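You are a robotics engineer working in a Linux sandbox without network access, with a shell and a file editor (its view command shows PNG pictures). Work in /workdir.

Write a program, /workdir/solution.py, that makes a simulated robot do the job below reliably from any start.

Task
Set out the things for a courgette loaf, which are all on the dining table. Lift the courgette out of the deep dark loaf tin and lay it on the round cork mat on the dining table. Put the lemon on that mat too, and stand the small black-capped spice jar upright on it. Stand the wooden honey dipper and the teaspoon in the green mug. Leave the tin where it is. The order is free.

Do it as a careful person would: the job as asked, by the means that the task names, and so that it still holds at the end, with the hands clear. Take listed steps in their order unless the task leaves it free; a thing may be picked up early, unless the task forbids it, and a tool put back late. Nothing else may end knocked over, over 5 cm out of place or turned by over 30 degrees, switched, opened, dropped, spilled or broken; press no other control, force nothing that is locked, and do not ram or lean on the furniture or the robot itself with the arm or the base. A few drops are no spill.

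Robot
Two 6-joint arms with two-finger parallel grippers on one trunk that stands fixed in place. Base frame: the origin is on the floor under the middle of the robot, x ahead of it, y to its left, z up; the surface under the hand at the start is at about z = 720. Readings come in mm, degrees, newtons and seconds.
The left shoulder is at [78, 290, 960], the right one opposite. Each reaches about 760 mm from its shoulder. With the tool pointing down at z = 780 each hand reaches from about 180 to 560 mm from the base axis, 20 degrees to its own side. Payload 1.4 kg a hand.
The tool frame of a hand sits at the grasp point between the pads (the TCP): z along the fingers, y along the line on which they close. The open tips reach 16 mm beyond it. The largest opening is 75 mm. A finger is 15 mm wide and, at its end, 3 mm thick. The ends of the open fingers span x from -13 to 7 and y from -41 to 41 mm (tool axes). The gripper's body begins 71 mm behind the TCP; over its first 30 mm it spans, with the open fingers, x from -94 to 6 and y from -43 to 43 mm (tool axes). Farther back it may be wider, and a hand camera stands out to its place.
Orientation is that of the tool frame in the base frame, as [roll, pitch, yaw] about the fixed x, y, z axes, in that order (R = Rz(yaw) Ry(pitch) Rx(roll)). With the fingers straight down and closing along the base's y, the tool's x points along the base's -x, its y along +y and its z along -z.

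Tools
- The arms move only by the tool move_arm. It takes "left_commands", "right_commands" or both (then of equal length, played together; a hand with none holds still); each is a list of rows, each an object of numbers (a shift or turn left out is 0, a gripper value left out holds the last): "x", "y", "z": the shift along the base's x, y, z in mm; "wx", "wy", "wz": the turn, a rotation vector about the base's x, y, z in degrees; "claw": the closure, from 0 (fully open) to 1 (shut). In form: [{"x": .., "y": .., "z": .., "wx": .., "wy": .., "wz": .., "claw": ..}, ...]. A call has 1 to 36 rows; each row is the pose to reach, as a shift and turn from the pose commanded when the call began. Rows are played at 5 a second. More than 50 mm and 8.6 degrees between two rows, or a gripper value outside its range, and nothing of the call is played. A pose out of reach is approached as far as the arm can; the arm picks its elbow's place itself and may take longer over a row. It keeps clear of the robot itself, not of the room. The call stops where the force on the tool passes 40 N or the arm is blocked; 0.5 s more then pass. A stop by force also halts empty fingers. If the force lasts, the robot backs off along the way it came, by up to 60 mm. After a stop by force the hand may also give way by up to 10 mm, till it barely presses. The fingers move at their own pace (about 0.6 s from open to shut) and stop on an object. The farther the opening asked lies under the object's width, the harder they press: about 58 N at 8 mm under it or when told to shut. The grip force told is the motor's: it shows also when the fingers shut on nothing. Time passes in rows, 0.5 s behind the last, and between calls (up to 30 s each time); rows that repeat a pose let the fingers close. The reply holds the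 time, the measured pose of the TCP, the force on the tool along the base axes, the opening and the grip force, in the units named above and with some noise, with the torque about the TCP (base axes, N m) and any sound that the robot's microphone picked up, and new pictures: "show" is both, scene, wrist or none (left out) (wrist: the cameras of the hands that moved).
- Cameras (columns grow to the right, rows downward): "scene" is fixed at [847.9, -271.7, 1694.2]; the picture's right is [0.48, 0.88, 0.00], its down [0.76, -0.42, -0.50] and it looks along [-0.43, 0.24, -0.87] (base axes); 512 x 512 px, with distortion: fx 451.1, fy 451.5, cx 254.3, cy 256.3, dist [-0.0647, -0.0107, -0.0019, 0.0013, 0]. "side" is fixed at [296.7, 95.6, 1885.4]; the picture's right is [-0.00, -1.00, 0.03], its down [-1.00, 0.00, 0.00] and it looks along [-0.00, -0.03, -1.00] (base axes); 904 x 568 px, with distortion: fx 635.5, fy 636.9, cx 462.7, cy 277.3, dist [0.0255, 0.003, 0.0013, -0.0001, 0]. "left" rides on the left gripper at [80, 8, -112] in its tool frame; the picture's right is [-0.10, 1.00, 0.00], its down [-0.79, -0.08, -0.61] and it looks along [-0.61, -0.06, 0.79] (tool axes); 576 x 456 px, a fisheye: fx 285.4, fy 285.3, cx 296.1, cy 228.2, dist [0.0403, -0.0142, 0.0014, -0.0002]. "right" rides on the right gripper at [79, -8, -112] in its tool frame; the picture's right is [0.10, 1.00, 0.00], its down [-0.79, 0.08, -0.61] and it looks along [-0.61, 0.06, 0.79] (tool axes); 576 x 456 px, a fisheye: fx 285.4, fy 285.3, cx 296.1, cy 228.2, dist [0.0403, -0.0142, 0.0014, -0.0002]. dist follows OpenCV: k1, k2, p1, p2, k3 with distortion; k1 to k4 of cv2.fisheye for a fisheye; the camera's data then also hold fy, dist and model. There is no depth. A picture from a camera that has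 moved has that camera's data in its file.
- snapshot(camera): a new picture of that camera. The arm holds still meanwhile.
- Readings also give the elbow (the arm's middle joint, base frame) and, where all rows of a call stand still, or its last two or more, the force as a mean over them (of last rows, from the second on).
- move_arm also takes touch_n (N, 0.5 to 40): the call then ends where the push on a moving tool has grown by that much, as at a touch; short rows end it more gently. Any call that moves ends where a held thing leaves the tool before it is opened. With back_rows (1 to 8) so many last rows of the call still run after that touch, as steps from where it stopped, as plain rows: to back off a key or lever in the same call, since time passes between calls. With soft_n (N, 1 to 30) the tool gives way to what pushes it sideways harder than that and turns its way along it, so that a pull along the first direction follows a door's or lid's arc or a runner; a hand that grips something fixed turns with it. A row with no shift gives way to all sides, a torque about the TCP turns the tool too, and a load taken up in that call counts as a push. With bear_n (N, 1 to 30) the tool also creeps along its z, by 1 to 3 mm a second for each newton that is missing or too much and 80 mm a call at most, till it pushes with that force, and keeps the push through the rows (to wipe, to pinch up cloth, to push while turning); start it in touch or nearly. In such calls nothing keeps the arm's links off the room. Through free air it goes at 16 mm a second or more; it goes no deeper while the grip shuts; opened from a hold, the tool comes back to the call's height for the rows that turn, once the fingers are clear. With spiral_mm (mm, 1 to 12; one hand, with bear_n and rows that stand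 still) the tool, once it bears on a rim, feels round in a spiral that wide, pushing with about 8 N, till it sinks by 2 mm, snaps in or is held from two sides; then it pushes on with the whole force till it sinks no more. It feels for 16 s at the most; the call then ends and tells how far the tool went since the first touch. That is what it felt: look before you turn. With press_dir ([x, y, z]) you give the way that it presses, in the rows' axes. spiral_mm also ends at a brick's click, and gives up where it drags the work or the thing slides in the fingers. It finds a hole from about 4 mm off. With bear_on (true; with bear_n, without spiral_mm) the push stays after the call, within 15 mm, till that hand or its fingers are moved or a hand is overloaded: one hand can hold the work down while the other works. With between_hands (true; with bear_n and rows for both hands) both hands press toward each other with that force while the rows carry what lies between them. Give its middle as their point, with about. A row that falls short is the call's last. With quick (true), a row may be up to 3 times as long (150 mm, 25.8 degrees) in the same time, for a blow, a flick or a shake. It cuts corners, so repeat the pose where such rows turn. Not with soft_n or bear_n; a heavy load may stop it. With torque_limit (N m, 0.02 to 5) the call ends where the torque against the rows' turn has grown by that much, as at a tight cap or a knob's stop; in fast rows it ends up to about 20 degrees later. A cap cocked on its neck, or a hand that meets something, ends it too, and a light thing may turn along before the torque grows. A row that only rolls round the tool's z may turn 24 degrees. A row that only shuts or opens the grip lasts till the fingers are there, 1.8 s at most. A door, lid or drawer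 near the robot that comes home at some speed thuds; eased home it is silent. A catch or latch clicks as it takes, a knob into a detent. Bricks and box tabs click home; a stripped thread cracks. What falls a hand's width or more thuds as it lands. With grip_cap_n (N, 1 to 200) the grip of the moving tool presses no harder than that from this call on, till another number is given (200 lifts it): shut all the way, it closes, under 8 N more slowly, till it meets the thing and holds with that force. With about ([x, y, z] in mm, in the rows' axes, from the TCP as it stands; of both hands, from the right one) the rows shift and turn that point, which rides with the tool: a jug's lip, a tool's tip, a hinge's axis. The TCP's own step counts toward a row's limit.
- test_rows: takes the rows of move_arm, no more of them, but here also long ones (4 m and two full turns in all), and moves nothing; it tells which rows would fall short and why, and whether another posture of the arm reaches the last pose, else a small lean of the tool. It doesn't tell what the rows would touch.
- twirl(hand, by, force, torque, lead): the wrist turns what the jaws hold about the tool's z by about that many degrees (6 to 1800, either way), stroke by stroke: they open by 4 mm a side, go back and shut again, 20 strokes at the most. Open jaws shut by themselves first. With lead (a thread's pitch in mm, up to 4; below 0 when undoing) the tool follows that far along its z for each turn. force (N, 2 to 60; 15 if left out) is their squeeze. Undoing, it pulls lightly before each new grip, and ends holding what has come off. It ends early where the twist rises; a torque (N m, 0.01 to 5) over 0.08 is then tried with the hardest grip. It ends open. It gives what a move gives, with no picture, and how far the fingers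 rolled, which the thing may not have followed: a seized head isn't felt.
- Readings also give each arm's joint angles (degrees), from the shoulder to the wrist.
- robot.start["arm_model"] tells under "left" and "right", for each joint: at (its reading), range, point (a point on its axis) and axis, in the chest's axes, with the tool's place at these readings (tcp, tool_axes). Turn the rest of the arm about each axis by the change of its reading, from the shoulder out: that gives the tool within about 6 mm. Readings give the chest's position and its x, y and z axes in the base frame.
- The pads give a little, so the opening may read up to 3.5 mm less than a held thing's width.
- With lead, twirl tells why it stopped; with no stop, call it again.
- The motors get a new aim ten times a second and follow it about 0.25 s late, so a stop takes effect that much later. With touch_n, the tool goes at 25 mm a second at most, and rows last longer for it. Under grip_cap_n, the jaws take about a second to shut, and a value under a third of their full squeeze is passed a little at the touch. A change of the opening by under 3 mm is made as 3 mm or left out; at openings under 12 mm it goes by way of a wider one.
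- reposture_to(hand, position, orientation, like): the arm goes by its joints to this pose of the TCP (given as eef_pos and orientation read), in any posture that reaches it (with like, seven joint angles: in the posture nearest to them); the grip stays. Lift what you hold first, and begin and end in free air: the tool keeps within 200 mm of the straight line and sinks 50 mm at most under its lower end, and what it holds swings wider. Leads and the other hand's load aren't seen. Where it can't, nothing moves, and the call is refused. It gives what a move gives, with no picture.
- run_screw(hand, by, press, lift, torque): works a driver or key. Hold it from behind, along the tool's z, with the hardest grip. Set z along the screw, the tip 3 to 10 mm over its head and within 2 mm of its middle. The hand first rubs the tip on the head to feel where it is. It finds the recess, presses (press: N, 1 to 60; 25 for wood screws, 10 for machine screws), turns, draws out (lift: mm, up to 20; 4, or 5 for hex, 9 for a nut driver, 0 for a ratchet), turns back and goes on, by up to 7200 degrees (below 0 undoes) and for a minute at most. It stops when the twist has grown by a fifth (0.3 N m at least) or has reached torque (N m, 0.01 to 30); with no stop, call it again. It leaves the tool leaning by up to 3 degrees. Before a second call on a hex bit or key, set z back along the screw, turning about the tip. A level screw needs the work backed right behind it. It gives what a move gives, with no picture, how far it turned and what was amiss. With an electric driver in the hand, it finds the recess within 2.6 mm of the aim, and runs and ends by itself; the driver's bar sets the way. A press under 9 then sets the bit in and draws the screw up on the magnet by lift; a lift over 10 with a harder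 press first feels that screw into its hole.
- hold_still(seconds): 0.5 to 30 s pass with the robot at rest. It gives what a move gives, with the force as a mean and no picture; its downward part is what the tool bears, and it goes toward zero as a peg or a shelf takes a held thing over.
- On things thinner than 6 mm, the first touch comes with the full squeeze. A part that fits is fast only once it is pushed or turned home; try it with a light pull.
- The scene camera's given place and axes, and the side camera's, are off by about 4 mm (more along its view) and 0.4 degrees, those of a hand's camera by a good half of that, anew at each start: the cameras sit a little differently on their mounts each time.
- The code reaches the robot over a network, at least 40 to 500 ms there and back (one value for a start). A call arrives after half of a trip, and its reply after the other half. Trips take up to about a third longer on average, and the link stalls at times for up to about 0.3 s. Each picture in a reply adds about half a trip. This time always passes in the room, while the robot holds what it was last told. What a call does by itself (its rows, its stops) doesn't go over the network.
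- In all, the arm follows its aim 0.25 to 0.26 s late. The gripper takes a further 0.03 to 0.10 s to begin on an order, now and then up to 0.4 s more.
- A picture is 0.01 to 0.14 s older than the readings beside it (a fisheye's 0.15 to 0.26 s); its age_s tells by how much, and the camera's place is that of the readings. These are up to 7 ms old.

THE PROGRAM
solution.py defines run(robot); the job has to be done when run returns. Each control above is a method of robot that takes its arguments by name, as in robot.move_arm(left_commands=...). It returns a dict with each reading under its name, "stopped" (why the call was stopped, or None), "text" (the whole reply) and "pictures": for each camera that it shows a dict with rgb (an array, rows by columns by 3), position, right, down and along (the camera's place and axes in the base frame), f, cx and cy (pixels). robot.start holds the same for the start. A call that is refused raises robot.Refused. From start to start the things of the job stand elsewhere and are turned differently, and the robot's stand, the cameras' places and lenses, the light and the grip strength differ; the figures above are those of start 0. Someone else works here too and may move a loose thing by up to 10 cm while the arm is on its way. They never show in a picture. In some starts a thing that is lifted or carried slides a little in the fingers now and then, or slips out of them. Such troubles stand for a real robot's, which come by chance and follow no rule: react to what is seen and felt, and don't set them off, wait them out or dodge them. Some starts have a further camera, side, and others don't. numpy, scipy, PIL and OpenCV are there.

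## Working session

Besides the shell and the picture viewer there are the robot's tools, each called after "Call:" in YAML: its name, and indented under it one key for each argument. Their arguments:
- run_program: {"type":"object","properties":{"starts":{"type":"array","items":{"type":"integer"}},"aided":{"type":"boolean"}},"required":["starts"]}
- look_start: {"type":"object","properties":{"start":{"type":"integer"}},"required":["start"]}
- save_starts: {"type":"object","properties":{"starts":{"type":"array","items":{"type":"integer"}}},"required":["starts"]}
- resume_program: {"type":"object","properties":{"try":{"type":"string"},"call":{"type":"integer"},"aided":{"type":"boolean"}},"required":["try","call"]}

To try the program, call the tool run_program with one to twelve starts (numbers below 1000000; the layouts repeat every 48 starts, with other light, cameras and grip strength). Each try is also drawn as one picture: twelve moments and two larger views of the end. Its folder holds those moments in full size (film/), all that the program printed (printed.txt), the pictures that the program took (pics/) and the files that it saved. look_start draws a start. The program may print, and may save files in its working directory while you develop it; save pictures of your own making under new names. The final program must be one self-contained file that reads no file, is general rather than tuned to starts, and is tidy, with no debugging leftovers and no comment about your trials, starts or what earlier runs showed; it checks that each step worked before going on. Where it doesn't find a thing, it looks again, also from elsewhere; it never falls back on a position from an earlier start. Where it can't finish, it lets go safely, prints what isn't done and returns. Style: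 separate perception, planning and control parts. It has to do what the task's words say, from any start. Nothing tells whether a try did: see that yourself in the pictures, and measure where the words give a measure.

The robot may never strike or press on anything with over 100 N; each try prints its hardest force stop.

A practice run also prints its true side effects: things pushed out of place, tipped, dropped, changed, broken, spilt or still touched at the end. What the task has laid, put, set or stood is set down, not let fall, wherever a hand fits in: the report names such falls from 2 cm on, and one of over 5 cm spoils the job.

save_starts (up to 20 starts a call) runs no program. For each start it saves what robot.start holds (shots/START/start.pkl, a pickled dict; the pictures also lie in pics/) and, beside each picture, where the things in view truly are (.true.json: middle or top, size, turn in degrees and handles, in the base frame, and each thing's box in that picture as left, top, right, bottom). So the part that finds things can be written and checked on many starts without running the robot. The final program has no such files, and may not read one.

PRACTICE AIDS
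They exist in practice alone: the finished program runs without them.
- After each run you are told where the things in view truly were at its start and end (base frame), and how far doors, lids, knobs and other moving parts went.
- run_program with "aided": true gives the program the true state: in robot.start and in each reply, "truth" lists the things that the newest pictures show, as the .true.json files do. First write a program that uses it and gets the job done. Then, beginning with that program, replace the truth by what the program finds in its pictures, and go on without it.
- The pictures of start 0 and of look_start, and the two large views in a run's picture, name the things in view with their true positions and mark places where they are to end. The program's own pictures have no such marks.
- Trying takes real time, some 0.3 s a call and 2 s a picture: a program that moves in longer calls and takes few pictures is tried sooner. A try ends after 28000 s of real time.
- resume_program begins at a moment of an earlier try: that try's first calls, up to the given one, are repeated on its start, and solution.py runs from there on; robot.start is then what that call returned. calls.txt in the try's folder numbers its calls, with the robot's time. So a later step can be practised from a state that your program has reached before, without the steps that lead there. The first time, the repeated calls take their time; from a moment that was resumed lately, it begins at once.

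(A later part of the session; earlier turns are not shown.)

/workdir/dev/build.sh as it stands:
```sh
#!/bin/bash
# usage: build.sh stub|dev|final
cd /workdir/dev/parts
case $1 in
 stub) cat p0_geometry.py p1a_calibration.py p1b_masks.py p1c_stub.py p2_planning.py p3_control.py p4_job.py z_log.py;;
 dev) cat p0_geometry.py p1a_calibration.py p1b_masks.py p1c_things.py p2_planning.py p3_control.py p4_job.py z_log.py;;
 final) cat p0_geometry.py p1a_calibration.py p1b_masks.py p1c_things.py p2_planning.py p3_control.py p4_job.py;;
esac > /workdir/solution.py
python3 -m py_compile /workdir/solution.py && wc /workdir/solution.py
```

```bash
cd /workdir; cat dev/parts/p1c_things.py
```

```text
# ----------------------------------------------------------------------------
# Perception: the things
# ----------------------------------------------------------------------------

# The parts of a thing: one in its telling colour, a utensil's handle, the
# tin's rim, a part with no telling colour, and a hollow.
COLOURED, HANDLE, RIM, PLAIN, HOLLOW = range(1, 6)
PART_LEVELS = np.array([0, 1, 1, 1, 0.6, 2] + [0] * 250, np.float32)

# The hue and the chroma of the coloured things against the marble's white,
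# each as a range with soft ends.
TINTS = {"courgette": ((-45, -32, -8, 0), (0.22, 0.38, 2, 3)),
         "lemon": ((-4, 0, 11, 14), (0.35, 0.7, 4, 5)),
         "orange": ((11, 14, 55, 62), (0.42, 0.6, 3, 4)),
         "mug": ((-70, -55, -27, -18), (0.05, 0.12, 0.33, 0.45)),
         "dipper": ((22, 28, 41, 46), (0.1, 0.2, 0.58, 0.7))}

# The things in the order of looking, with the weights of colour and of edges
# under which a good match scores about one.
WEIGHTS = {"tin": (0.4, 2.2), "mug": (0.8, 0.8), "orange": (0.75, 0.75), "lemon": (0.75, 0.75),
           "courgette": (0.75, 0.75), "jar": (0.8, 1.2), "dipper": (0.75, 0.75), "spoon": (1.15, 1.35)}
FOUND, STILL_THERE = 0.62, 0.42

# Changes of a pose from which a fit may start.
NO_CHANGE = np.zeros((1, 3))
SWERVES = np.column_stack(grid([0], np.arange(-8, 9, 4), np.arange(-14, 15, 7)))
SCATTER = np.column_stack(grid([-10, 0, 10], np.arange(-16, 17, 8), np.arange(-16, 17, 8)))
HANDLE_TURNS = np.column_stack(grid([0], [0], np.arange(-180, 180, 12)))


def _pieces(name):
    """A thing as convex pieces (what each shows, its corners) in the order of painting.
    They are a millimetre too thin, since painting adds their outline."""
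    ring = heading(np.arange(16) * 22.5)[:, [2, 0, 1]]

    def turned(part, outline):
        rings = [along * X + (radius - 1) * ring for along, radius in outline]
        if name == "spoon":
            rings = [r * [1, 1, 0.3] + np.interp(r[0, 0], [-70, -48, 20, 47], [-4, -5, 6, -1]) * Z for r in rings]
        return [(part, np.vstack(pair)) for pair in zip(rings, rings[1:])]

    def boxed(part, *levels):
        sections = [[(cut * x, side * width * y, z) for x, y, z in levels for side in (-1, 1)]
                    for cut, width in zip([-1, -0.92, -0.3, 0.3, 0.92, 1], [0.88, 1, 1, 1, 1, 0.88])]
        return [(part, np.vstack(pair)) for pair in zip(sections, sections[1:])]

    if name == "tin":
        return (boxed(COLOURED, (106, 45, -35), (117, 56.5, 35)) + boxed(RIM, (122.5, 58.5, 28), (122.5, 58.5, 35))
                + boxed(HOLLOW, (115, 54.5, 35)))
    if name == "jar":
        return turned(PLAIN, [(-39.5, 19), (10, 19)]) + turned(COLOURED, [(24.5, 18.5), (41.5, 18.5)])
    if name == "mug":
        knots = np.array([(30, 36, 0), (28, 62, 0), (14, 71, 0), (-10, 69, 0), (-22, 60, 0), (-24, 36, 0)])
        knobs = knots[:, None] + 4.5 * np.vstack([np.eye(3), -np.eye(3)])
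        return ([(COLOURED, np.vstack(pair)) for pair in zip(knobs, knobs[1:])]
                + turned(COLOURED, [(-44, 34.5), (44, 38.5)]) + turned(HOLLOW, [(44, 36.5), (44, 36.5)]))
    if name in UTENSILS:
        return turned(HANDLE, OUTLINES[name][:3]) + turned(COLOURED, OUTLINES[name][2:])
    return turned(COLOURED, OUTLINES[name])


PIECES = {name: _pieces(name) for name in WEIGHTS}
CORNERS = {name: np.vstack([points for _, points in pieces]) for name, pieces in PIECES.items()}


def paint(thing, project, shape):
    """A picture of what the thing's parts show."""
    image, pixels = np.zeros(shape[:2], np.uint8), project(thing.frame().place(CORNERS[thing.name]))
    for part, points in PIECES[thing.name]:
        fill(image, pixels[:len(points)], part)
        pixels = pixels[len(points):]
    return image


def ramp(values, zero, one):
    return np.clip((values - zero) / (one - zero), 0, 1)


def average(image, region):
    return image[region].sum() / (np.count_nonzero(region) + 1)


def disc(diameter):
    return cv2.getStructuringElement(cv2.MORPH_ELLIPSE, (2 * max(round(diameter / 2), 1) + 1,) * 2)


def evidence(name, colours, known, pixels_per_mm):
    """How much each pixel looks like the thing, from 0 to 1."""
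    light, red, blue = cv2.split(colours.astype(np.float32))
    hue, chroma = np.degrees(np.arctan2(red, -blue)), np.hypot(red, blue)
    if name in TINTS:
        return np.prod([ramp(values, *ends[:2]) * ramp(values, *ends[:1:-1])
                        for values, ends in zip((hue, chroma), TINTS[name])], 0)
    if name == "tin":
        return ramp(light, -0.35, -0.85)
    if name == "jar":
        return ramp(light, -0.7, -1.4) * ramp(chroma, 0.35, 0.2)
    widest, unknown = disc(10 * pixels_per_mm), np.float32(5) * ~known
    dark, bright = (cv2.morphologyEx(sign * light - unknown, cv2.MORPH_BLACKHAT, widest) for sign in (1, -1))
    return ramp(np.maximum(dark, 2 * bright), 0.05, 0.25) * ramp(chroma, 0.3, 0.2)


def doubled_slopes(image):
    """The squared slopes of an image as vectors at twice their angle, and the length of these."""
    x, y = cv2.Sobel(image, -1, 1, 0, scale=0.125), cv2.Sobel(image, -1, 0, 1, scale=0.125)
    return x * x - y * y, 2 * x * y, x * x + y * y


class View:
    """A camera's picture, with masks of what is free of the robot and of what lies behind it."""

    def __init__(self, name, camera, hidden, calibration):
        self.name, self.camera, self.hidden = name, camera, hidden
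        self.points = points = camera.on_plane(camera.pixels(), TABLE_Z)
        from_mat = length(points[..., :2] - calibration.part("mat"))
        self.free = camera.shows(camera.pixels()) & ~hidden & ~grown(behind_beam(camera.pose.p, points), 2)
        self.table = self.free & (calibration.edge_room(points[..., :2]) > 3)
        self.marble = self.table & (from_mat > MAT_RADIUS + 12)
        self.mat_rim = grown(np.abs(from_mat - MAT_RADIUS + 2) < 10, 1)
        self.white = None
        self.painted = {}

    def parts(self, thing):
        """The thing as this camera would see it. The tin may reach round the camera, so it is traced."""
        if self.painted.get(thing.name, [None])[0] is not thing:
            parts = np.zeros(self.free.shape, np.uint8)
            if thing.name == "tin":
                axes = thing.frame().R
                eye, points = ((p - thing.centre) @ axes for p in (self.camera.pose.p, self.points[::2, ::2]))
                walls, rim, hollow = (behind_box(eye, points, z * Z, np.array(half)) for z, half in (
                    (0, (112, 51, 35)), (22, (124, 61, 13)), (35, (115, 54, 0.1))))
                coarse = np.where(hollow, HOLLOW, (walls | rim) * COLOURED).astype(np.uint8)
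                parts = cv2.resize(coarse, parts.shape[::-1], interpolation=cv2.INTER_NEAREST)
            elif (thing.centre - self.camera.pose.p) @ self.camera.pose.R[:, 2] > 0:
                parts = paint(thing, self.camera.project, parts.shape)
            self.painted[thing.name] = thing, parts
        return self.painted[thing.name][1]

    def tells_about(self, thing):
        """Whether a thing is in view, unless it is the tin from close by or the jar with its cap behind it."""
        to_eye = self.camera.pose.p - thing.centre
        if thing.name == "tin" and length(to_eye) < 1.6 * thing.size:
            return False
        if thing.name == "jar" and angle_between(to_eye, thing.axis) > 125:
            return False
        return (self.parts(thing) > 0)[self.free].sum() > 20

    def over_mug(self, mug):
        """Where a handle that stands out of the mug may show."""
        mask = np.zeros(self.free.shape, np.uint8)
        fill(mask, self.camera.project(np.vstack([circle(mug.centre, radius, MUG_RIM + up, 16)[0]
                                                  for radius, up in ((36, 0), (68, 40))])))
        return mask > 0

    def sharpness(self, point):
        """Pixels for each millimetre at a point."""
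        return self.camera.focal[0] / length(point - self.camera.pose.p)


class Sight:
    """What a view tells about a thing near the place where it is supposed to be."""

    SIZE = 140

    def __init__(self, view, thing, known):
        turns = turn(X, np.arange(0, 360, 60 if thing.name == "mug" else 360))
        pixels = view.camera.project(thing.frame().place(np.vstack(CORNERS[thing.name] @ turns)))
        sharpness = view.sharpness(thing.centre)
        scale = min(self.SIZE / (np.ptp(pixels, axis=0).max() + 50 * sharpness), 2.0)
        self.camera, cut = view.camera.window((pixels.min(0) + pixels.max(0)) / 2, self.SIZE, scale)
        self.known = cut(known)
        self.halo = disc(14 * scale * sharpness)
        self.weight = min(sharpness, 1.2)
        colours = log_colours(self.camera.rgb, 0.8) - view.white.astype(np.float32)
        self.likeness = (evidence(thing.name, colours, self.known, scale * sharpness) - 0.35) * self.known
        cosine, sine, square = (part @ np.float32([1, 2, 1]) for part in doubled_slopes(colours))
        firmness = self.known / (cv2.dilate(square, disc(7)) + (0.025 / max(scale, 1)) ** 2)
        self.edges = cosine * firmness, sine * firmness
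        self.area = np.count_nonzero(self._regions(thing)[0])

    def _regions(self, thing):
        """The thing's parts, and masks of those that show its colour."""
        parts = paint(thing, self.camera.project, self.known.shape)
        if thing.name == "tin":
            return parts, [(parts == COLOURED) | (parts == HOLLOW)]
        return parts, [parts == COLOURED, parts == HANDLE][:1 + (thing.name in UTENSILS)]

    def share(self, thing):
        """How much of the thing is in view."""
        parts, regions = self._regions(thing)
        return min(self.known[parts > 0].sum() / max(np.count_nonzero(parts), 0.85 * self.area, 1),
                   np.mean([average(self.known, region) for region in regions]))

    def agreement(self, thing):
        """How well the thing's colours and edges match the picture; at best about its share in view."""
        parts, regions = self._regions(thing)
        colour, inside = np.mean([average(self.likeness, region) for region in regions]), regions[0] | regions[-1]
        if thing.name != "tin":
            around = cv2.dilate(inside.view(np.uint8), self.halo) > 0
            colour -= average(self.likeness, around & ~inside & (parts != PLAIN))
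        cosine, sine, square = doubled_slopes(cv2.GaussianBlur(cv2.LUT(parts, PART_LEVELS), (3, 3), 0))
        edges = (np.vdot(cosine, self.edges[0]) + np.vdot(sine, self.edges[1])) / (square.sum() + 1e-6)
        return np.dot(WEIGHTS[thing.name], (colour, edges)) * min(np.count_nonzero(parts) / (0.85 * self.area + 1), 1)


@dataclass
class Match:
    """A thing fitted to sights: their whole agreement, the same for the part in view, and these parts."""
    thing: Thing
    sights: list
    merit: float
    quality: float
    shares: np.ndarray


def fit(sights, supposed, starts=NO_CHANGE, steps=(7.0, -2.5)):
    """The best match for a thing that is shifted and turned a little."""
    weights = np.array([sight.weight for sight in sights])

    def agreement(thing):
        return weights @ [sight.agreement(thing) for sight in sights]

    def cost(change):
        return 0.004 * np.log1p(change @ change / 25) - agreement(slid(supposed, change)) / weights.sum()

    change = min(starts, key=cost)
    for step in steps:
        simplex = change + step * np.vstack([np.zeros(3), np.eye(3)])
        change = minimize(cost, change, method="Nelder-Mead",
                          options={"initial_simplex": simplex, "xatol": 0.6, "fatol": 0.004, "maxfev": 60}).x
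    thing = slid(supposed, change)
    shares = np.array([sight.share(thing) for sight in sights])
    return Match(thing, sights, agreement(thing), agreement(thing) / (weights @ shares + 0.02), shares)


def slid(thing, change):
    """The thing shifted along and across itself, and turned so that its ends go about a given way."""
    swing = turn(Z, np.degrees(1.5 * change[2] / thing.size))
    centre = thing.centre + change[0] * np.cross(thing.across, Z) + change[1] * thing.across
    return Thing(thing.name, centre, swing @ thing.axis, swing @ thing.across)


def leaning(name, mug, foot, towards):
    """A utensil whose head stands at a place on the mug's floor while its handle lies on the rim."""
    foot = foot + (MUG_FLOOR + 2) * Z
    axis = unit(foot - (MUG_INNER_RADIUS - 2) * heading(towards) - MUG_RIM * Z)
    centre = mug.centre * [1, 1, 0] + foot - OUTLINES[name][-1, 0] * axis
    return Thing(name, centre, axis, unit(np.cross(Z, axis)))


class Backdrop:
    """What the scene camera showed before a thing came near. Against that, a
    utensil can be told even in the hand or in the mug."""

    def __init__(self):
        self.view = self.colours = self.change = self.known = None

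    def update(self, view, watched):
        """Takes in a view; round a watched thing it only notes what has changed."""
        colours, settled = log_colours(view.camera.rgb, 0.6), ~view.hidden
        if self.colours is None:
            self.colours = np.full_like(colours, np.nan)
        if watched:
            away = length(view.camera.pixels() - view.camera.project(watched.centre))
            settled &= away > 120 * view.sharpness(watched.centre)
        self.colours[settled] = colours[settled]
        change = np.abs(colours - self.colours).sum(-1)
        self.view, self.known = view, ~view.hidden & np.isfinite(change)
        self.change = ramp(np.nan_to_num(change), 0.08, 0.35) * self.known

    def forget(self, thing, mug):
        """Blanks the place from which a thing is taken, except where the mug's mouth is before it."""
        place = grown(self.view.parts(thing) > 0, 5)
        if mug:
            place &= self.view.parts(mug) != HOLLOW
        self.colours[place] = np.nan

    def _at(self, image, points):
        return sample(image, self.view.camera.project(points))

    def _contrast(self, near, radius):
        """How much the change stands out in spots or lines of a radius."""
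        sigma = radius * self.view.sharpness(near)
        fine, coarse = (masked_blur(self.change, self.known, size * sigma) for size in (1, 3))
        return (fine - coarse) * self.known

    def in_hand(self, load, tool):
        """A utensil, given in the tool's frame, as it has turned and slid between the fingertips."""
        pivot, swing, slide = grid(np.arange(-44, 45, 2), np.arange(-12, 13, 2), np.arange(-8, 29, 4))
        pinched = load.centre - load.axis * ((load.centre - PINCH) @ load.axis)
        turns = turn(Y, pivot) @ turn(unit(np.cross(load.axis, Y)), swing)
        centres = pinched + apply(turns, load.centre + np.outer(slide, load.axis) - pinched)
        frames = Pose(centres, turns @ load.frame().R)
        doubt = np.log1p((pivot / 6) ** 2) + (swing / 6) ** 2 + 1.5 * np.log1p((slide / 5) ** 2)
        head, handle = ((tool * frames).place(np.outer(np.arange(*along), X)) for along in ((38, 63, 6), (-68, 30, 7)))
        if self._at(self.known, head[doubt.argmin()]).mean() < 0.6:
            return load
        seen = (self._at(self._contrast(tool.p, 6), head).mean(-1)
                + 0.7 * self._at(self._contrast(tool.p, 2), handle).mean(-1))
        return Thing.at(load.name, frames[(seen - 0.03 * doubt).argmax()])

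    def in_mug(self, name, mug):
        """A utensil as it has come to lean in the mug, or None if nothing new shows there."""
        camera = self.view.camera
        mouth = np.vstack([circle(mug.centre, radius, MUG_RIM, 12)[0] for radius in (8, 18, 28)])
        things = [leaning(name, mug, -25 * heading(towards + aside), towards)
                  for towards, aside in zip(*grid(np.arange(0, 360, 6), np.arange(-50, 51, 25)))]
        handles = np.array([thing.centre + np.outer(np.arange(-68, 20, 4), thing.axis) for thing in things])
        at_rim = camera.on_plane(camera.project(handles), MUG_RIM)
        through_mouth = length((at_rim - mug.centre)[..., :2]) < MUG_INNER_RADIUS
        weights = np.where(handles[..., 2] > MUG_RIM, 1, 0.5 * through_mouth)
        slant = length(np.cross([thing.axis for thing in things], unit(mug.centre - camera.pose.p)))
        lines = slant ** 0.7 * dot(weights, self._at(cv2.dilate(self._contrast(mug.centre, 2), disc(2)), handles))
        if self._at(self.known, mouth).mean() < 0.8 or self._at(self.change, mouth).mean() + 0.04 * lines.max() < 0.07:
            return None
        return things[lines.argmax()]


def guesses(name, views, known, table):
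    """Poses at rest in which the thing's shape fits the views best, as seen from above."""
    cell, reach = 2.5, 56
    x, y = np.meshgrid(*[np.arange(middle - table[2], min(middle + table[2], 1000), cell) for middle in table[:2]])
    found = []
    for rest in {"jar": (standing, lying), "mug": (standing,), "orange": (standing,)}.get(name, (lying,)):
        model = rest(name, (0, 0), 0.0)
        points = np.stack([x, y, np.full_like(x, model.centre[2] + 36 * (name == "jar") * model.axis[2])], -1)
        seen, likely = np.zeros((2,) + x.shape, np.float32)
        for view, mask in zip(views, known):
            pixels = view.camera.project(points).astype(np.float32)
            steepness = unit(view.camera.pose.p - points)[..., 2]
            weight = (sample(mask, pixels) > 0.99) * ramp(steepness, 0.25, 0.6) * np.minimum(view.sharpness(points), 1)
            colours = cv2.remap(log_colours(view.camera.rgb, 0.8), pixels, None, cv2.INTER_LINEAR,
                                borderMode=cv2.BORDER_REPLICATE)
            seen += weight
            likely += weight * evidence(name, colours - view.white, weight > 0, 1 / cell)
        for direction in np.arange(0.0, 1 if model.upright else 180 if name in ("tin", "lemon") else 360, 15):
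            parts = paint(rest(name, (0, 0), direction), lambda p: p[:, :2] / cell + reach, (2 * reach + 1,) * 2)
            inside = (parts > 0) & (parts != PLAIN)
            if (likely > 0.3 * seen).sum() < 0.15 * inside.sum():
                break
            around = grown(inside, 4) & ~grown(parts > 0, 1)
            response = 0
            for sign, region in ((1, inside), (-1, around)):
                sums = [cv2.filter2D(image, -1, region / region.sum(), borderType=cv2.BORDER_CONSTANT)
                        for image in (likely, seen)]
                response = response + sign * sums[0] / (sums[1] + 0.15)
            for _ in range(3):
                row, column = np.unravel_index(response.argmax(), response.shape)
                found.append((response[row, column], rest(name, (x[row, column], y[row, column]), direction)))
                cv2.circle(response, (int(column), int(row)), 20, 0.0, -1)
    kept, least = [], max([0.12] + [0.5 * response for response, _ in found])
    for response, thing in sorted(found, key=lambda guess: -guess[0]):
        alike = [other for other in kept if length(other.centre - thing.centre) < 18 + 0.15 * thing.size
                 and angle_between(other.across, thing.across) < 40]
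        if response > least and not alike:
            kept.append(thing)
    return kept[:12]


class Scene:
    """Where the things are. Those that weren't found where they should be are
    doubted; those that haven't been seen since they were let go are unseen."""

    def __init__(self, calibration):
        self.calibration = calibration
        self.things = {}
        self.covariances = {}
        self.doubted = set(WEIGHTS)
        self.unseen = set()
        self.held = None
        self.looks = 0
        self.whites = {}
        self.backdrop = Backdrop()

    def edge_room(self, xy):
        return self.calibration.edge_room(xy)

    def mat_room(self, thing, frames):
        """How far the whole of a thing would be inside the mat's rim in each frame."""
        along, radii = thing.balls()
        offsets = frames.place(np.outer(along, X)) - self.things["mat"].centre
        return MAT_RADIUS - (length(offsets[..., :2]) + radii).max(-1)

    def in_tin(self, thing):
        tin = self.things.get("tin")
        return (tin is not None and thing.name != "tin"
                and (np.abs((thing.centre - tin.centre) @ tin.frame().R)[:2] < TIN_RIM[:2] - 10).all())

    def in_mug(self, thing):
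        return thing.name in UTENSILS and thing.axis[2] < -0.5 and thing.lowest() < MUG_RIM - 20

    def support(self, thing):
        if self.in_tin(thing):
            return TIN_BOTTOM
        return MAT_Z if length((thing.centre - self.things["mat"].centre)[:2]) < MAT_RADIUS else TABLE_Z

    def settled(self, thing):
        return thing if thing.name == "tin" else thing.resting(self.support(thing))

    def is_sure(self, name):
        return name not in self.doubted | self.unseen | {self.held}

    def is_done(self, name):
        if not self.is_sure(name):
            return False
        thing = self.things[name]
        if name in UTENSILS:
            return self.in_mug(thing)
        return self.mat_room(thing, thing.frame()) > 15 and (name != "jar" or thing.upright)

    def take(self, name):
        self.held = name
        self.backdrop.forget(self.things.pop(name), self.things.get("mug"))
        self.doubted |= self.unseen
        self.unseen.clear()

    def release(self, thing):
        """Notes where a thing that has left the hand should come to rest."""
        if self.in_mug(thing) and length((thing.head - self.things["mug"].centre)[:2]) < MUG_INNER_RADIUS + 4:
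            towards = azimuth(-thing.axis)
            thing = leaning(thing.name, self.things["mug"], -25 * heading(towards), towards)
            self.doubted.add(thing.name)
        else:
            rest = standing if thing.axis[2] > 0.85 and thing.name == "jar" else lying
            thing = self.settled(rest(thing.name, thing.centre, azimuth(thing.axis)))
        self.things[thing.name], self.covariances[thing.name] = thing, 12.0 ** 2 * np.eye(3)
        self.unseen.add(thing.name)
        self.held = None

    def update(self, views, load=None):
        """Follows the things in new views, and searches these for things that aren't where they were."""
        self.looks += 1
        self.things["mat"] = standing("mat", self.calibration.part("mat"))
        for view in views:
            covered = sum(view.parts(thing) for thing in [*self.things.values(), load] if thing and thing.name != "mat")
            marble = view.marble & (covered == 0)
            if marble.sum() > 6000 or view.name not in self.whites:
                self.whites[view.name] = bare_marble(view.camera.rgb, marble)[1]
            view.white = self.whites[view.name]
        for name in WEIGHTS:
            if name != self.held and not (name in UTENSILS and self.is_done(name)):
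                self._update(name, views, load)
        for view in views:
            if view.name == "scene":
                self._watch_mug(view, load)

    def _watch_mug(self, view, load):
        """Looks in the mug for a utensil that has left the hand there and isn't seen on the table."""
        mug = self.things.get("mug")
        awaited = [name for name in UTENSILS
                   if name in self.unseen and length((self.things[name].centre - mug.centre)[:2]) < 120]
        self.backdrop.update(view, mug if awaited else load)
        for name in awaited:
            thing = name in self.doubted and self.is_sure("mug") and self.backdrop.in_mug(name, mug)
            if thing:
                self._note(thing, self.covariances[name])

    def _update(self, name, views, load):
        """Fits a thing where it was; if that place is in plain view and it isn't there, searches for it."""
        starts = HANDLE_TURNS if name == "mug" else NO_CHANGE
        match = None if name in self.doubted else self._match(self.things[name], views, load, starts=starts)
        if match and match.quality > STILL_THERE and match.shares.max() > 0.4:
            if match.quality > FOUND:
                self._accept(match)
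            return
        if match and max(sight.share(self.things[name]) for sight in match.sights) > 0.65:
            self.doubted.add(name)
        if name in self.doubted or name == "mug":
            self._search(name, views, load)

    def _search(self, name, views, load):
        known = [self._known(view, name, load) for view in views]
        things = [self.settled(thing) for thing in guesses(name, views, known, self.calibration.part("table"))]
        if name in self.things and not self.in_mug(self.things[name]):
            things.append(self.things[name])
        matches = [self._match(thing, views, load, starts=SWERVES, steps=(5.0,))
                   for thing in things if self._has_room(thing, 25)]
        best = max((match for match in matches if match and self._has_room(match.thing, 8)),
                   key=lambda match: match.merit, default=None)
        starts = HANDLE_TURNS if name == "mug" else SCATTER
        best = best and self._match(self.settled(best.thing), views, load, starts=starts)
        if best and best.quality > FOUND and best.shares.max() > 0.6:
            self.covariances.pop(name, None)
            self._accept(best)

    def _has_room(self, thing, tolerance):
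        """Whether a thing could be there: on the table, and not inside another, though under the tin's rim."""
        if thing.name == "tin":
            return True
        along, radii = thing.balls()
        centres = thing.centre + np.outer(along, thing.axis)
        others = [other for name, other in self.things.items()
                  if name not in (thing.name, "mat", *self.doubted) and not self.in_mug(other)]
        gaps = [(other.distance(centres) - radii).min() + TIN_OVERHANG * (other.name == "tin") for other in others]
        return min(gaps + [self.edge_room(thing.centre[:2]) - 25]) > -tolerance

    def _known(self, view, name, load, thing=None):
        """The pixels that tell about a thing: those where nothing else stands before it or looks like it."""
        known = view.free if thing and name in ("courgette", "lemon", "orange", "jar") else view.table
        if name in ("jar", "spoon", "tin"):
            known = known & ~view.mat_rim
        if name in self.things and self.in_mug(self.things[name]):
            known = known & ~view.over_mug(self.things["mug"])
        for other in [*self.things.values(), load]:
            if not other or other.name in (name, "mat") or other.name in self.doubted:
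                continue
            nearer = thing and view.sharpness(other.centre) > view.sharpness(thing.centre)
            holds = thing and other.name == "tin" and self.in_tin(thing)
            if other is load or nearer and name != "tin" or holds or name in ("spoon", "jar") and (
                    not thing or name == "spoon" or other.name == "tin"):
                parts = view.parts(other)
                margin = (7 if other is load else 3) * view.sharpness(other.centre)
                known = known & ~grown((parts > 0) & ((parts != HOLLOW) | (not holds)), int(min(margin, 12)) + 1)
        return known

    def _match(self, thing, views, load, **options):
        """The best match near a pose, or None if no view shows enough of the thing."""
        views = [view for view in views if view.tells_about(thing)]
        sights = [Sight(view, thing, self._known(view, thing.name, load, thing)) for view in views]
        sights = sorted([s for s in sights if s.share(thing) > 0.25], key=lambda s: -s.weight * s.share(thing))[:4]
        return fit(sights, thing, **options) if sights else None

    def _accept(self, match):
        """Blends a match with what was known. A slanting view tells little about the distance."""
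        thing, name = match.thing, match.thing.name
        information = 1e-3 * np.eye(3)
        for sight, share in zip(match.sights, match.shares):
            ray = thing.centre - sight.camera.pose.p
            aside, steepness = unit(np.cross(Z, ray + 1e-6 * X)), unit(ray)[2]
            ahead = np.cross(aside, Z)
            weights = np.outer(aside, aside) + steepness ** 4 * np.outer(ahead, ahead) + steepness ** 2 * np.outer(Z, Z)
            information += weights * share ** 3 / (1.5 ** 2 + (0.003 * length(ray)) ** 2)
        before, covariance = self.things.get(name), np.linalg.inv(information)
        if name in self.covariances:
            swing = (azimuth(thing.across) - azimuth(before.across) + 180) % 360 - 180
            change = np.append((thing.centre - before.centre)[:2], np.radians(swing) * thing.size / 1.5)
            own_axes = np.array([np.cross(before.across, Z), before.across, Z])
            prior = self.covariances[name] + 1.5 ** 2 * np.eye(3)
            if change @ np.linalg.solve(prior + covariance, change) < 4 ** 2:
                gain = prior @ np.linalg.inv(prior + covariance)
                thing, covariance = slid(before, own_axes @ gain @ change), prior - gain @ prior
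        if name == "mug" and before:
            for other in filter(self.in_mug, list(self.things.values())):
                self.things[other.name] = replace(other, centre=other.centre + thing.centre - before.centre)
        self._note(self.settled(thing), covariance)

    def _note(self, thing, covariance):
        self.things[thing.name], self.covariances[thing.name] = thing, covariance
        self.doubted.discard(thing.name)
        self.unseen.discard(thing.name)
```

```bash
cd /workdir; cat dev/parts/z_log.py; cut -c1-150 runs/027_start1005/calls.txt | sed -n 100,230p
```

```text
import pickle, time, functools, traceback
np.set_printoptions(precision=1, suppress=True, linewidth=200)
_plain_run, _plain_view, _LOG = run, Job.view, []
_TRUTH, _CALLS, _START, _LINES, _JOB, _NEW = [None, 0], [], [None], [], [None], {}
_NAMES = {'courgette': 'courgette', 'round place mat': 'mat', 'lemon': 'lemon', 'jar of cinnamon': 'jar', 'honey dipper': 'dipper',
          'stoneware mug': 'mug', 'teaspoon': 'spoon', 'loaf tin': 'tin', 'orange': 'orange'}


def _log(*words, loud=False):
    line = f'c{_TRUTH[1]} v{len(_LOG) - 1} ' + ' '.join(str(round(w, 1) if isinstance(w, float) else w) for w in words)
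    _LINES.append(line)
    if loud:
        print(line[:160])


def _logged_view(self, name):
    _JOB[0] = self
    view, checked = _plain_view(self, name)
    camera = view.camera
    _LOG.append(dict(name=name, rgb=camera.rgb, p=camera.pose.p, R=camera.pose.R, focal=camera.focal, middle=camera.middle, dist=camera.dist,
                     fisheye=camera.fisheye, hidden=np.packbits(view.hidden), truth=_TRUTH[0], look=self.scene.looks, call=_TRUTH[1],
                     mat=self.calibration.part('mat').copy(), table=self.calibration.part('table').copy(), registered=_NEW.pop('registered', None),
                     things={n: dict(vars(t)) for n, t in self.scene.things.items()}, doubted=set(self.scene.doubted), unseen=set(self.scene.unseen),
                     arms={s: dict(q=a.joints, base=self.calibration.part((s, 'base')).copy(), opening=a.opening,
                                   load=a.load and dict(vars(a.load))) for s, a in self.arms.items()}))
    _NEW.update({_NAMES[t['name']]: (len(_LOG), t) for t in _TRUTH[0] or []})
    return view, checked


Job.view = _logged_view


def _after(cls, name, report):
    plain = getattr(cls, name)

    @functools.wraps(plain)
    def hooked(self, *a, **k):
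        result = plain(self, *a, **k)
        report(self, result, *a, **k)
        return result
    setattr(cls, name, hooked)


def _true(name):
    """The newest truth in the calibration's frame."""
    if name in _NEW and _NEW[name][0] >= len(_LOG) - 1:
        t = _NEW[name][1]
        mat = [t for t in _START[0]['truth'] if 'mat' in t['name']][0]['centre'][:2]
        return t, np.array(t['centre']) + np.append(_JOB[0].calibration.part('mat') - mat, 0)
    return None, None


def _load_report(job, _, arm):
    t, centre = _true(arm.load.name)
    th = arm.load.moved(arm.tool)
    _log('  load', arm.load.name, arm.load.centre, arm.load.axis * 100, 'width', arm.opening, 'z', th.lowest(), th.highest(),
         *(('| off', (centre - th.centre) @ arm.tool.R, 'yaw', t['yaw'], float(azimuth(th.axis)), 'tilt', t['tilt'],
            float(np.degrees(np.arcsin(th.axis[2]))), t['foot_top_z']) if t else ()))


def _things_report(job, _, *names):
    words = []
    for name, th in job.scene.things.items():
        t, centre = _true(name)
        if t and name != 'mat':
            off = centre - th.centre - (19.5 * heading(t['yaw']) if name == 'mug' else 0)
            yaw = 0 if name in ('jar', 'orange') else float(t['yaw'] - azimuth(th.across if name == 'mug' else th.axis) + 180) % 360 - 180
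            if name in ('tin', 'lemon'):
                yaw = (yaw + 90) % 180 - 90
            if name in ('lemon',):
                off = off + 3.5 * heading(t['yaw'])
            if job.scene.in_mug(th):
                words += [name + '(mug)', off, round(yaw)] if length(off) > 10 else []
            elif length(off) > 4 or abs(yaw) > 5:
                words += [name, off, round(yaw)]
    _log('  look', *names, *(('doubted', sorted(job.scene.doubted)) if job.scene.doubted else ()), *(('unseen', sorted(job.scene.unseen)) if job.scene.unseen else ()), *words)


_after(Calibration, 'register', lambda c, ok, *a: _NEW.update(registered=ok) or ok or _log('  no registration'))
_after(Arm, 'settle', lambda arm, _, goal, *a: _log('  miss', goal.p - arm.tool.p))
_after(Arm, 'land', lambda arm, ok, goal: _log('  landed', ok, arm.tool.p - goal.p, arm.reply[arm.side + '_contact_force']))
_after(Arm, 'grip', lambda arm, *a, **k: _log('  gripped', arm.opening, arm.reply[arm.side + '_finger_force']))
_after(Job, 'visit', lambda job, _, arm, target, *a, **k: _log('  visit', arm.side, target))
_after(Job, 'survey', _things_report)
_after(Job, 'stand_in_mug', lambda job, _, arm, spot: _log('  stood', arm.load.moved(arm.tool).centre - spot.frame.p, arm.reply[arm.side + '_contact_force']))
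_after(Planner, 'pick_and_place', lambda p, r, thing, g, s: _log(thing.name, p.linkage.side, 'grasps', len(g), 'spots', len(s), 'cost', float(r[2]),
       *(() if r[0] is None else ('hold', r[0].hold.p, 'axis', r[0].hold.R[0] * 100, 'open', float(r[0].opening)))))
_after(Planner, 'drag', lambda p, d, thing: _log(thing.name, p.linkage.side, 'drag', *(('none',) if d is None else (float(d.cost), d.hold.p, d.hold.R[0] * 100, d.lift))))
_after(Planner, 'place', lambda p, r, load, q, s: _log('  place', len(s), *(('none',) if r is None else (r.frame.p, r.frame.R[:, 0] * 100))))
_after(Job, 'check_load', _load_report)
def _seat_report(b, new, load, tool):
    t, centre = _true(load.name)
    _log('  in hand', 'unchanged' if new is load else '', 'head moved', new.ends()[1] - load.ends()[1], *(('err', (centre - load.moved(tool).centre) @ tool.R, '->', (centre - new.moved(tool).centre) @ tool.R) if t else ()))
_after(Backdrop, 'in_hand', _seat_report)
_after(Backdrop, 'in_mug', lambda b, th, name, mug: _log('  in mug', name, th and th.axis * 100, *((_true(name)[1] - th.centre,) if th and _true(name)[0] else ())))
_after(Job, 'look', _things_report)
Setback.__init__ = lambda self, why: (Exception.__init__(self, why), _log('SETBACK', why))[0]


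class _Spy:
    def __init__(self, robot):
        self._robot = robot

    def __getattr__(self, key):
        value = getattr(self._robot, key)
        if key not in ('snapshot', 'move_arm', 'hold_still'):
            return value

        def call(**arguments):
            reply = value(**arguments)
            _TRUTH[1] += 1
            _CALLS.append((key, arguments, {k: ({c: {a: b for a, b in p.items() if a != 'rgb'} for c, p in v.items()} if k == 'pictures' and v else v) for k, v in reply.items()}))
            if key == 'snapshot':
                _TRUTH[0] = reply.get('truth')
            for line in reply.get('text', '').splitlines():
                if key != 'snapshot' and not line.startswith(('left', 'right', 'time_s', 'chest', 'truth')):
                    _log('  says', line[:300])
            return reply
        return call


def run(robot):
    began = time.process_time()
    _START[0] = robot.start
    try:
        _plain_run(_Spy(robot))
    except Exception:
        _log(traceback.format_exc())
        print(traceback.format_exc()[-400:])
    finally:
        print('calls', _TRUTH[1], 'views', len(_LOG), 'cpu', round(time.process_time() - began))
        open('log.txt', 'w').write('\n'.join(_LINES) + '\n')
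        pickle.dump((robot.start, _CALLS), open('calls.pkl', 'wb'))
        pickle.dump(_LOG, open('views.pkl', 'wb'))
100 222.7 s snapshot
101 225.5 s move_arm
102 230.8 s move_arm
103 233.2 s move_arm
104 234.9 s move_arm
105 235.6 s snapshot
106 236.7 s snapshot
107 244.2 s move_arm
108 245.8 s move_arm
109 246.3 s snapshot
110 247.5 s snapshot
111 250.1 s move_arm
112 252.9 s move_arm
113 253.4 s snapshot
114 254.4 s snapshot
115 258.2 s move_arm
116 259.4 s move_arm
117 261.1 s move_arm
118 264.1 s move_arm
119 268.9 s move_arm
120 269.4 s snapshot
121 271.0 s snapshot
122 278.8 s move_arm
123 280.8 s move_arm
124 292.9 s move_arm
125 296.3 s move_arm
126 296.8 s snapshot
127 301.4 s move_arm
128 307.1 s move_arm
129 310.1 s move_arm
130 313.8 s move_arm
131 314.3 s snapshot
132 315.5 s snapshot
133 320.1 s move_arm
134 320.6 s snapshot
135 321.7 s snapshot
136 327.5 s move_arm
137 328.0 s snapshot
138 333.0 s move_arm
139 333.5 s snapshot
140 334.5 s snapshot
141 340.2 s move_arm
142 344.1 s move_arm
143 344.6 s snapshot
144 345.8 s snapshot
145 351.9 s move_arm
146 352.4 s snapshot
147 353.4 s snapshot
148 358.1 s move_arm
149 358.6 s snapshot
150 359.6 s snapshot
151 365.8 s move_arm
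152 370.1 s move_arm
153 370.7 s snapshot
154 371.8 s snapshot
155 377.8 s move_arm
156 382.6 s move_arm
157 383.1 s snapshot
158 384.2 s snapshot
159 390.3 s move_arm
160 396.2 s move_arm
161 396.8 s snapshot
162 397.8 s snapshot
163 405.2 s move_arm
164 408.3 s move_arm
165 408.8 s snapshot
166 409.9 s snapshot
167 417.2 s move_arm
168 417.8 s snapshot
169 418.8 s snapshot
170 426.0 s move_arm
171 427.5 s move_arm
172 430.8 s move_arm
173 431.3 s snapshot
174 432.3 s snapshot
175 437.0 s move_arm
176 437.5 s snapshot
177 438.5 s snapshot
178 443.8 s move_arm
179 444.4 s snapshot
180 445.5 s snapshot
181 450.6 s move_arm
182 455.0 s move_arm
183 455.5 s snapshot
184 456.6 s snapshot
185 463.9 s move_arm
186 464.5 s snapshot
187 467.3 s move_arm
188 467.8 s snapshot
189 470.6 s move_arm
190 472.5 s move_arm
191 473.0 s snapshot
192 475.8 s move_arm
193 482.4 s move_arm
194 484.9 s move_arm
195 487.5 s move_arm
196 489.2 s move_arm
197 492.2 s move_arm
198 495.7 s move_arm
199 496.3 s snapshot
200 497.4 s snapshot
201 504.4 s move_arm
202 504.9 s snapshot
203 507.7 s move_arm
204 508.3 s snapshot
205 511.2 s move_arm
206 512.8 s move_arm
207 513.3 s snapshot
208 516.1 s move_arm
209 522.1 s move_arm
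210 524.6 s move_arm
211 526.4 s move_arm
212 527.0 s snapshot
213 528.0 s snapshot
214 535.1 s move_arm
215 535.7 s snapshot
216 536.7 s snapshot
217 539.1 s move_arm
218 540.7 s move_arm
219 543.4 s move_arm
220 543.9 s snapshot
221 544.9 s snapshot
222 548.0 s move_arm
223 549.7 s move_arm
224 552.5 s move_arm
225 556.8 s move_arm
226 557.3 s snapshot
227 558.5 s snapshot
228 561.9 s move_arm
229 562.4 s snapshot
230 563.5 s snapshot
```

```bash
cd /workdir; ls runs/027_start1005/pics | sed -n 60,140p | tr '\n' ' '; cat dev/mont.py; cat dev/t81.py; cat dev/t78.py
```

```text
084_right.png 088_right.json 088_right.png 091_right.json 091_right.png 096_right.json 096_right.png 097_scene.json 097_scene.png 099_right.json 099_right.png 100_scene.json 100_scene.png 111_right.json 111_right.png 112_scene.json 112_scene.png 115_left.json 115_left.png 118_left.json 118_left.png 120_left.json 120_left.png 126_left.json 126_left.png 127_scene.json 127_scene.png 130_left.json 130_left.png 131_scene.json 131_scene.png 134_left.json 134_left.png 135_scene.json 135_scene.png 142_left.json 142_left.png 143_scene.json 143_scene.png 149_left.json 149_left.png 155_right.json 155_right.png 156_scene.json 156_scene.png 158_right.json 158_right.png 159_scene.json 159_scene.png 161_scene.json 161_scene.png 163_right.json 163_right.png 164_scene.json 164_scene.png 167_left.json 167_left.png 168_scene.json 168_scene.png 170_left.json 170_left.png 171_scene.json 171_scene.png 173_left.json 173_left.png 174_scene.json 174_scene.png 177_right.json 177_right.png 178_scene.json 178_scene.png 181_left.json 181_left.png 182_scene.json 182_scene.png 185_right.json 185_right.png 186_scene.json 186_scene.png 189_left.json 189_left.png import sys,cv2,numpy as np
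def mont(files,out,cols=3,w=None,label=True):
    ims=[cv2.imread(f) if isinstance(f,str) else f for f in files]
    H=max(i.shape[0] for i in ims);W=max(i.shape[1] for i in ims)
    o=[]
    for f,i in zip(files,ims):
        i=np.pad(i,((0,H-i.shape[0]),(0,W-i.shape[1]),(0,0)))
        if w: i=cv2.resize(i,(w,int(H*w/W)),interpolation=cv2.INTER_AREA)
        if label and isinstance(f,str): cv2.putText(i,f.split('/')[-1][:-4],(3,14),0,.5,(0,255,255),1)
        o.append(i)
    while len(o)%cols: o.append(0*o[0])
    cv2.imwrite(out,np.vstack([np.hstack(o[k:k+cols]) for k in range(0,len(o),cols)]))
if __name__=='__main__':
    mont(sys.argv[3:],'/workdir/dev/a.png',int(sys.argv[1]),int(sys.argv[2]) or None)
# crops round the mug
from t78 import *
run=sys.argv[1]; V=plain(run); ims=[]
for i in eval(sys.argv[2]):
    v=V[i]; m=Thing(**v['things']['mug']); px=v['cam'].project(m.centre+50*Z); r=int(95*v['cam'].focal[0]/length(m.centre+50*Z-v['p']))
    im=crop(v,px,r,300); w=dict(v); w['rgb']=np.dstack([v['hid']*255]*3).astype(np.uint8); h=crop(w,px,r,300)[...,0]>127
    cs,_=cv2.findContours(h.astype(np.uint8),0,1); cv2.drawContours(im,cs,-1,(0,0,255),1)
    cv2.putText(im,f"{i} {v['name']}",(3,18),0,.6,(0,255,255),2); ims.append(im)
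mont(ims,'a.png',5,300)
# why a displaced jar was not doubted
from t74 import *
def plain(run):
    V=views(run)
    for v in V: v['cam']=camera_of(v,globals()); v['hid']=hidden_of(v)
    return V
if __name__=='__main__':
  run=sys.argv[1]; name=sys.argv[2]; V=plain(run); ims=[]
  for i in eval(sys.argv[3]):
    sc,vs=rebuild(V,[i],i); th=sc.things[name]
    m=sc._match(th,vs,None)
    print(i,'tells',vs[0].tells_about(th),th.centre,*(() if m is None else ('q %.2f'%m.quality,m.shares*100,m.thing.centre-th.centre)))
    s=Sight(vs[0],th,sc._known(vs[0],name,None,th)); im=s.camera.rgb[:,:,::-1].copy(); im[~s.known,0]=200; p=paint(th,s.camera.project,im.shape)
    print('   share',s.share(th))
    im=cv2.resize(im,(420,420),interpolation=cv2.INTER_NEAREST); cs,_=cv2.findContours(cv2.resize((p>0).astype(np.uint8),(420,420),interpolation=cv2.INTER_NEAREST),0,1); cv2.drawContours(im,cs,-1,(0,255,255),1); ims.append(im)
  mont(ims,'a.png',4,400)
```

```bash
cd /workdir/runs/027_start1005/pics; python3 /workdir/dev/mont.py 4 500 131_scene.png 134_left.png 135_scene.png 142_left.png 143_scene.png 149_left.png 156_scene.png 161_scene.png; cp /workdir/solution.py /workdir/dev/final_027.py; cd /workdir/dev; ./build.sh dev
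```

```text
  2488  14284 124397 /workdir/solution.py
```

View /workdir/dev/a.png

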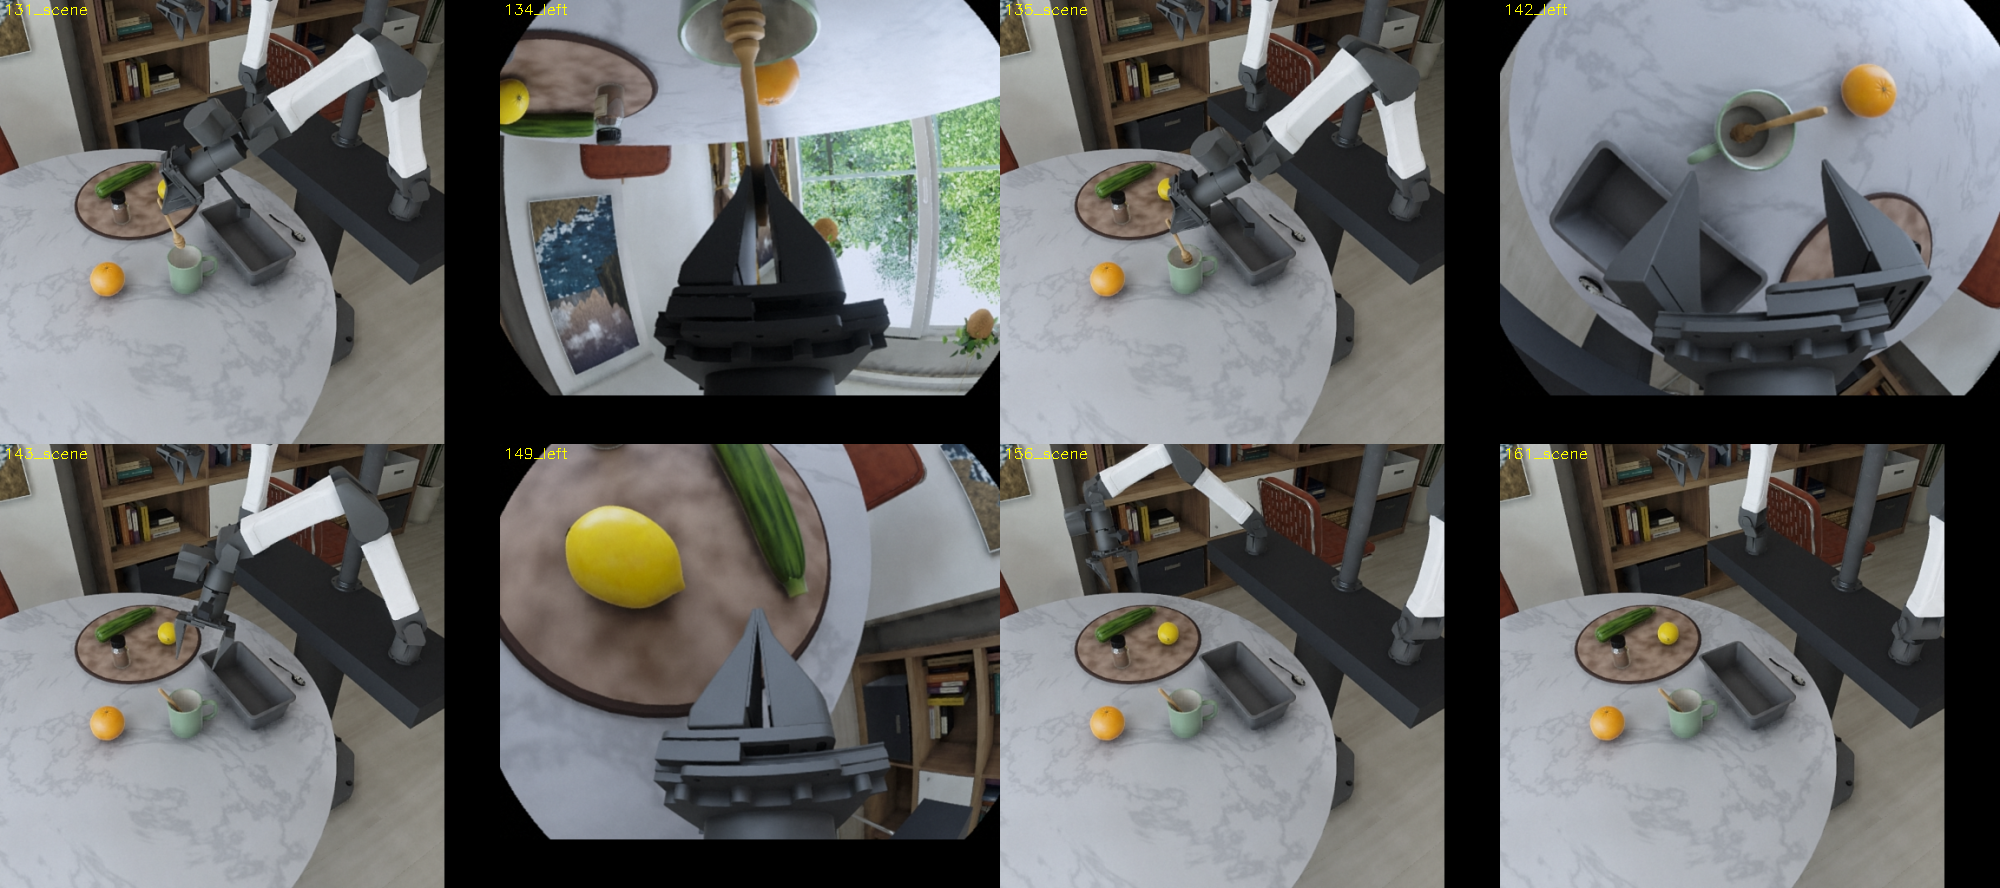

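Call:
run_program:
  starts: [1005]

```text
start 1005: the program ran to its end; ended at 341 s after 155 calls; force stops 0; side effects: none; picture: runs/028_start1005/film.png
truly, at the start (base frame, mm): courgette middle [370.0, 110.0, 747.0], turned -90.0 degrees; round place mat middle [510.0, -230.0, 723.0], turned -90.0 degrees; lemon middle [249.0, -89.0, 748.0], turned 90.0 degrees; jar of cinnamon middle [601.0, 17.0, 762.0], turned -85.0 degrees; honey dipper middle [450.0, 385.0, 732.0], turned -44.0 degrees; stoneware mug middle [522.0, 130.0, 764.0], turned 159.0 degrees; teaspoon middle [228.0, 97.0, 727.0], turned 93.0 degrees; loaf tin middle [370.0, 110.0, 755.0], turned -90.0 degrees
truly, at the end (base frame, mm): courgette middle [510.0, -296.0, 749.0], turned -166.0 degrees; round place mat middle [510.0, -230.0, 723.0], turned -90.0 degrees; lemon middle [435.0, -184.0, 754.0], turned 63.0 degrees; jar of cinnamon middle [587.0, -155.0, 768.0], turned -87.0 degrees; honey dipper middle [554.0, 123.0, 787.0], turned 132.0 degrees; stoneware mug middle [522.0, 130.0, 764.0], turned 159.0 degrees; teaspoon middle [554.0, 112.0, 791.0], turned 178.0 degrees
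calls 155 views 57 cpu 44
```

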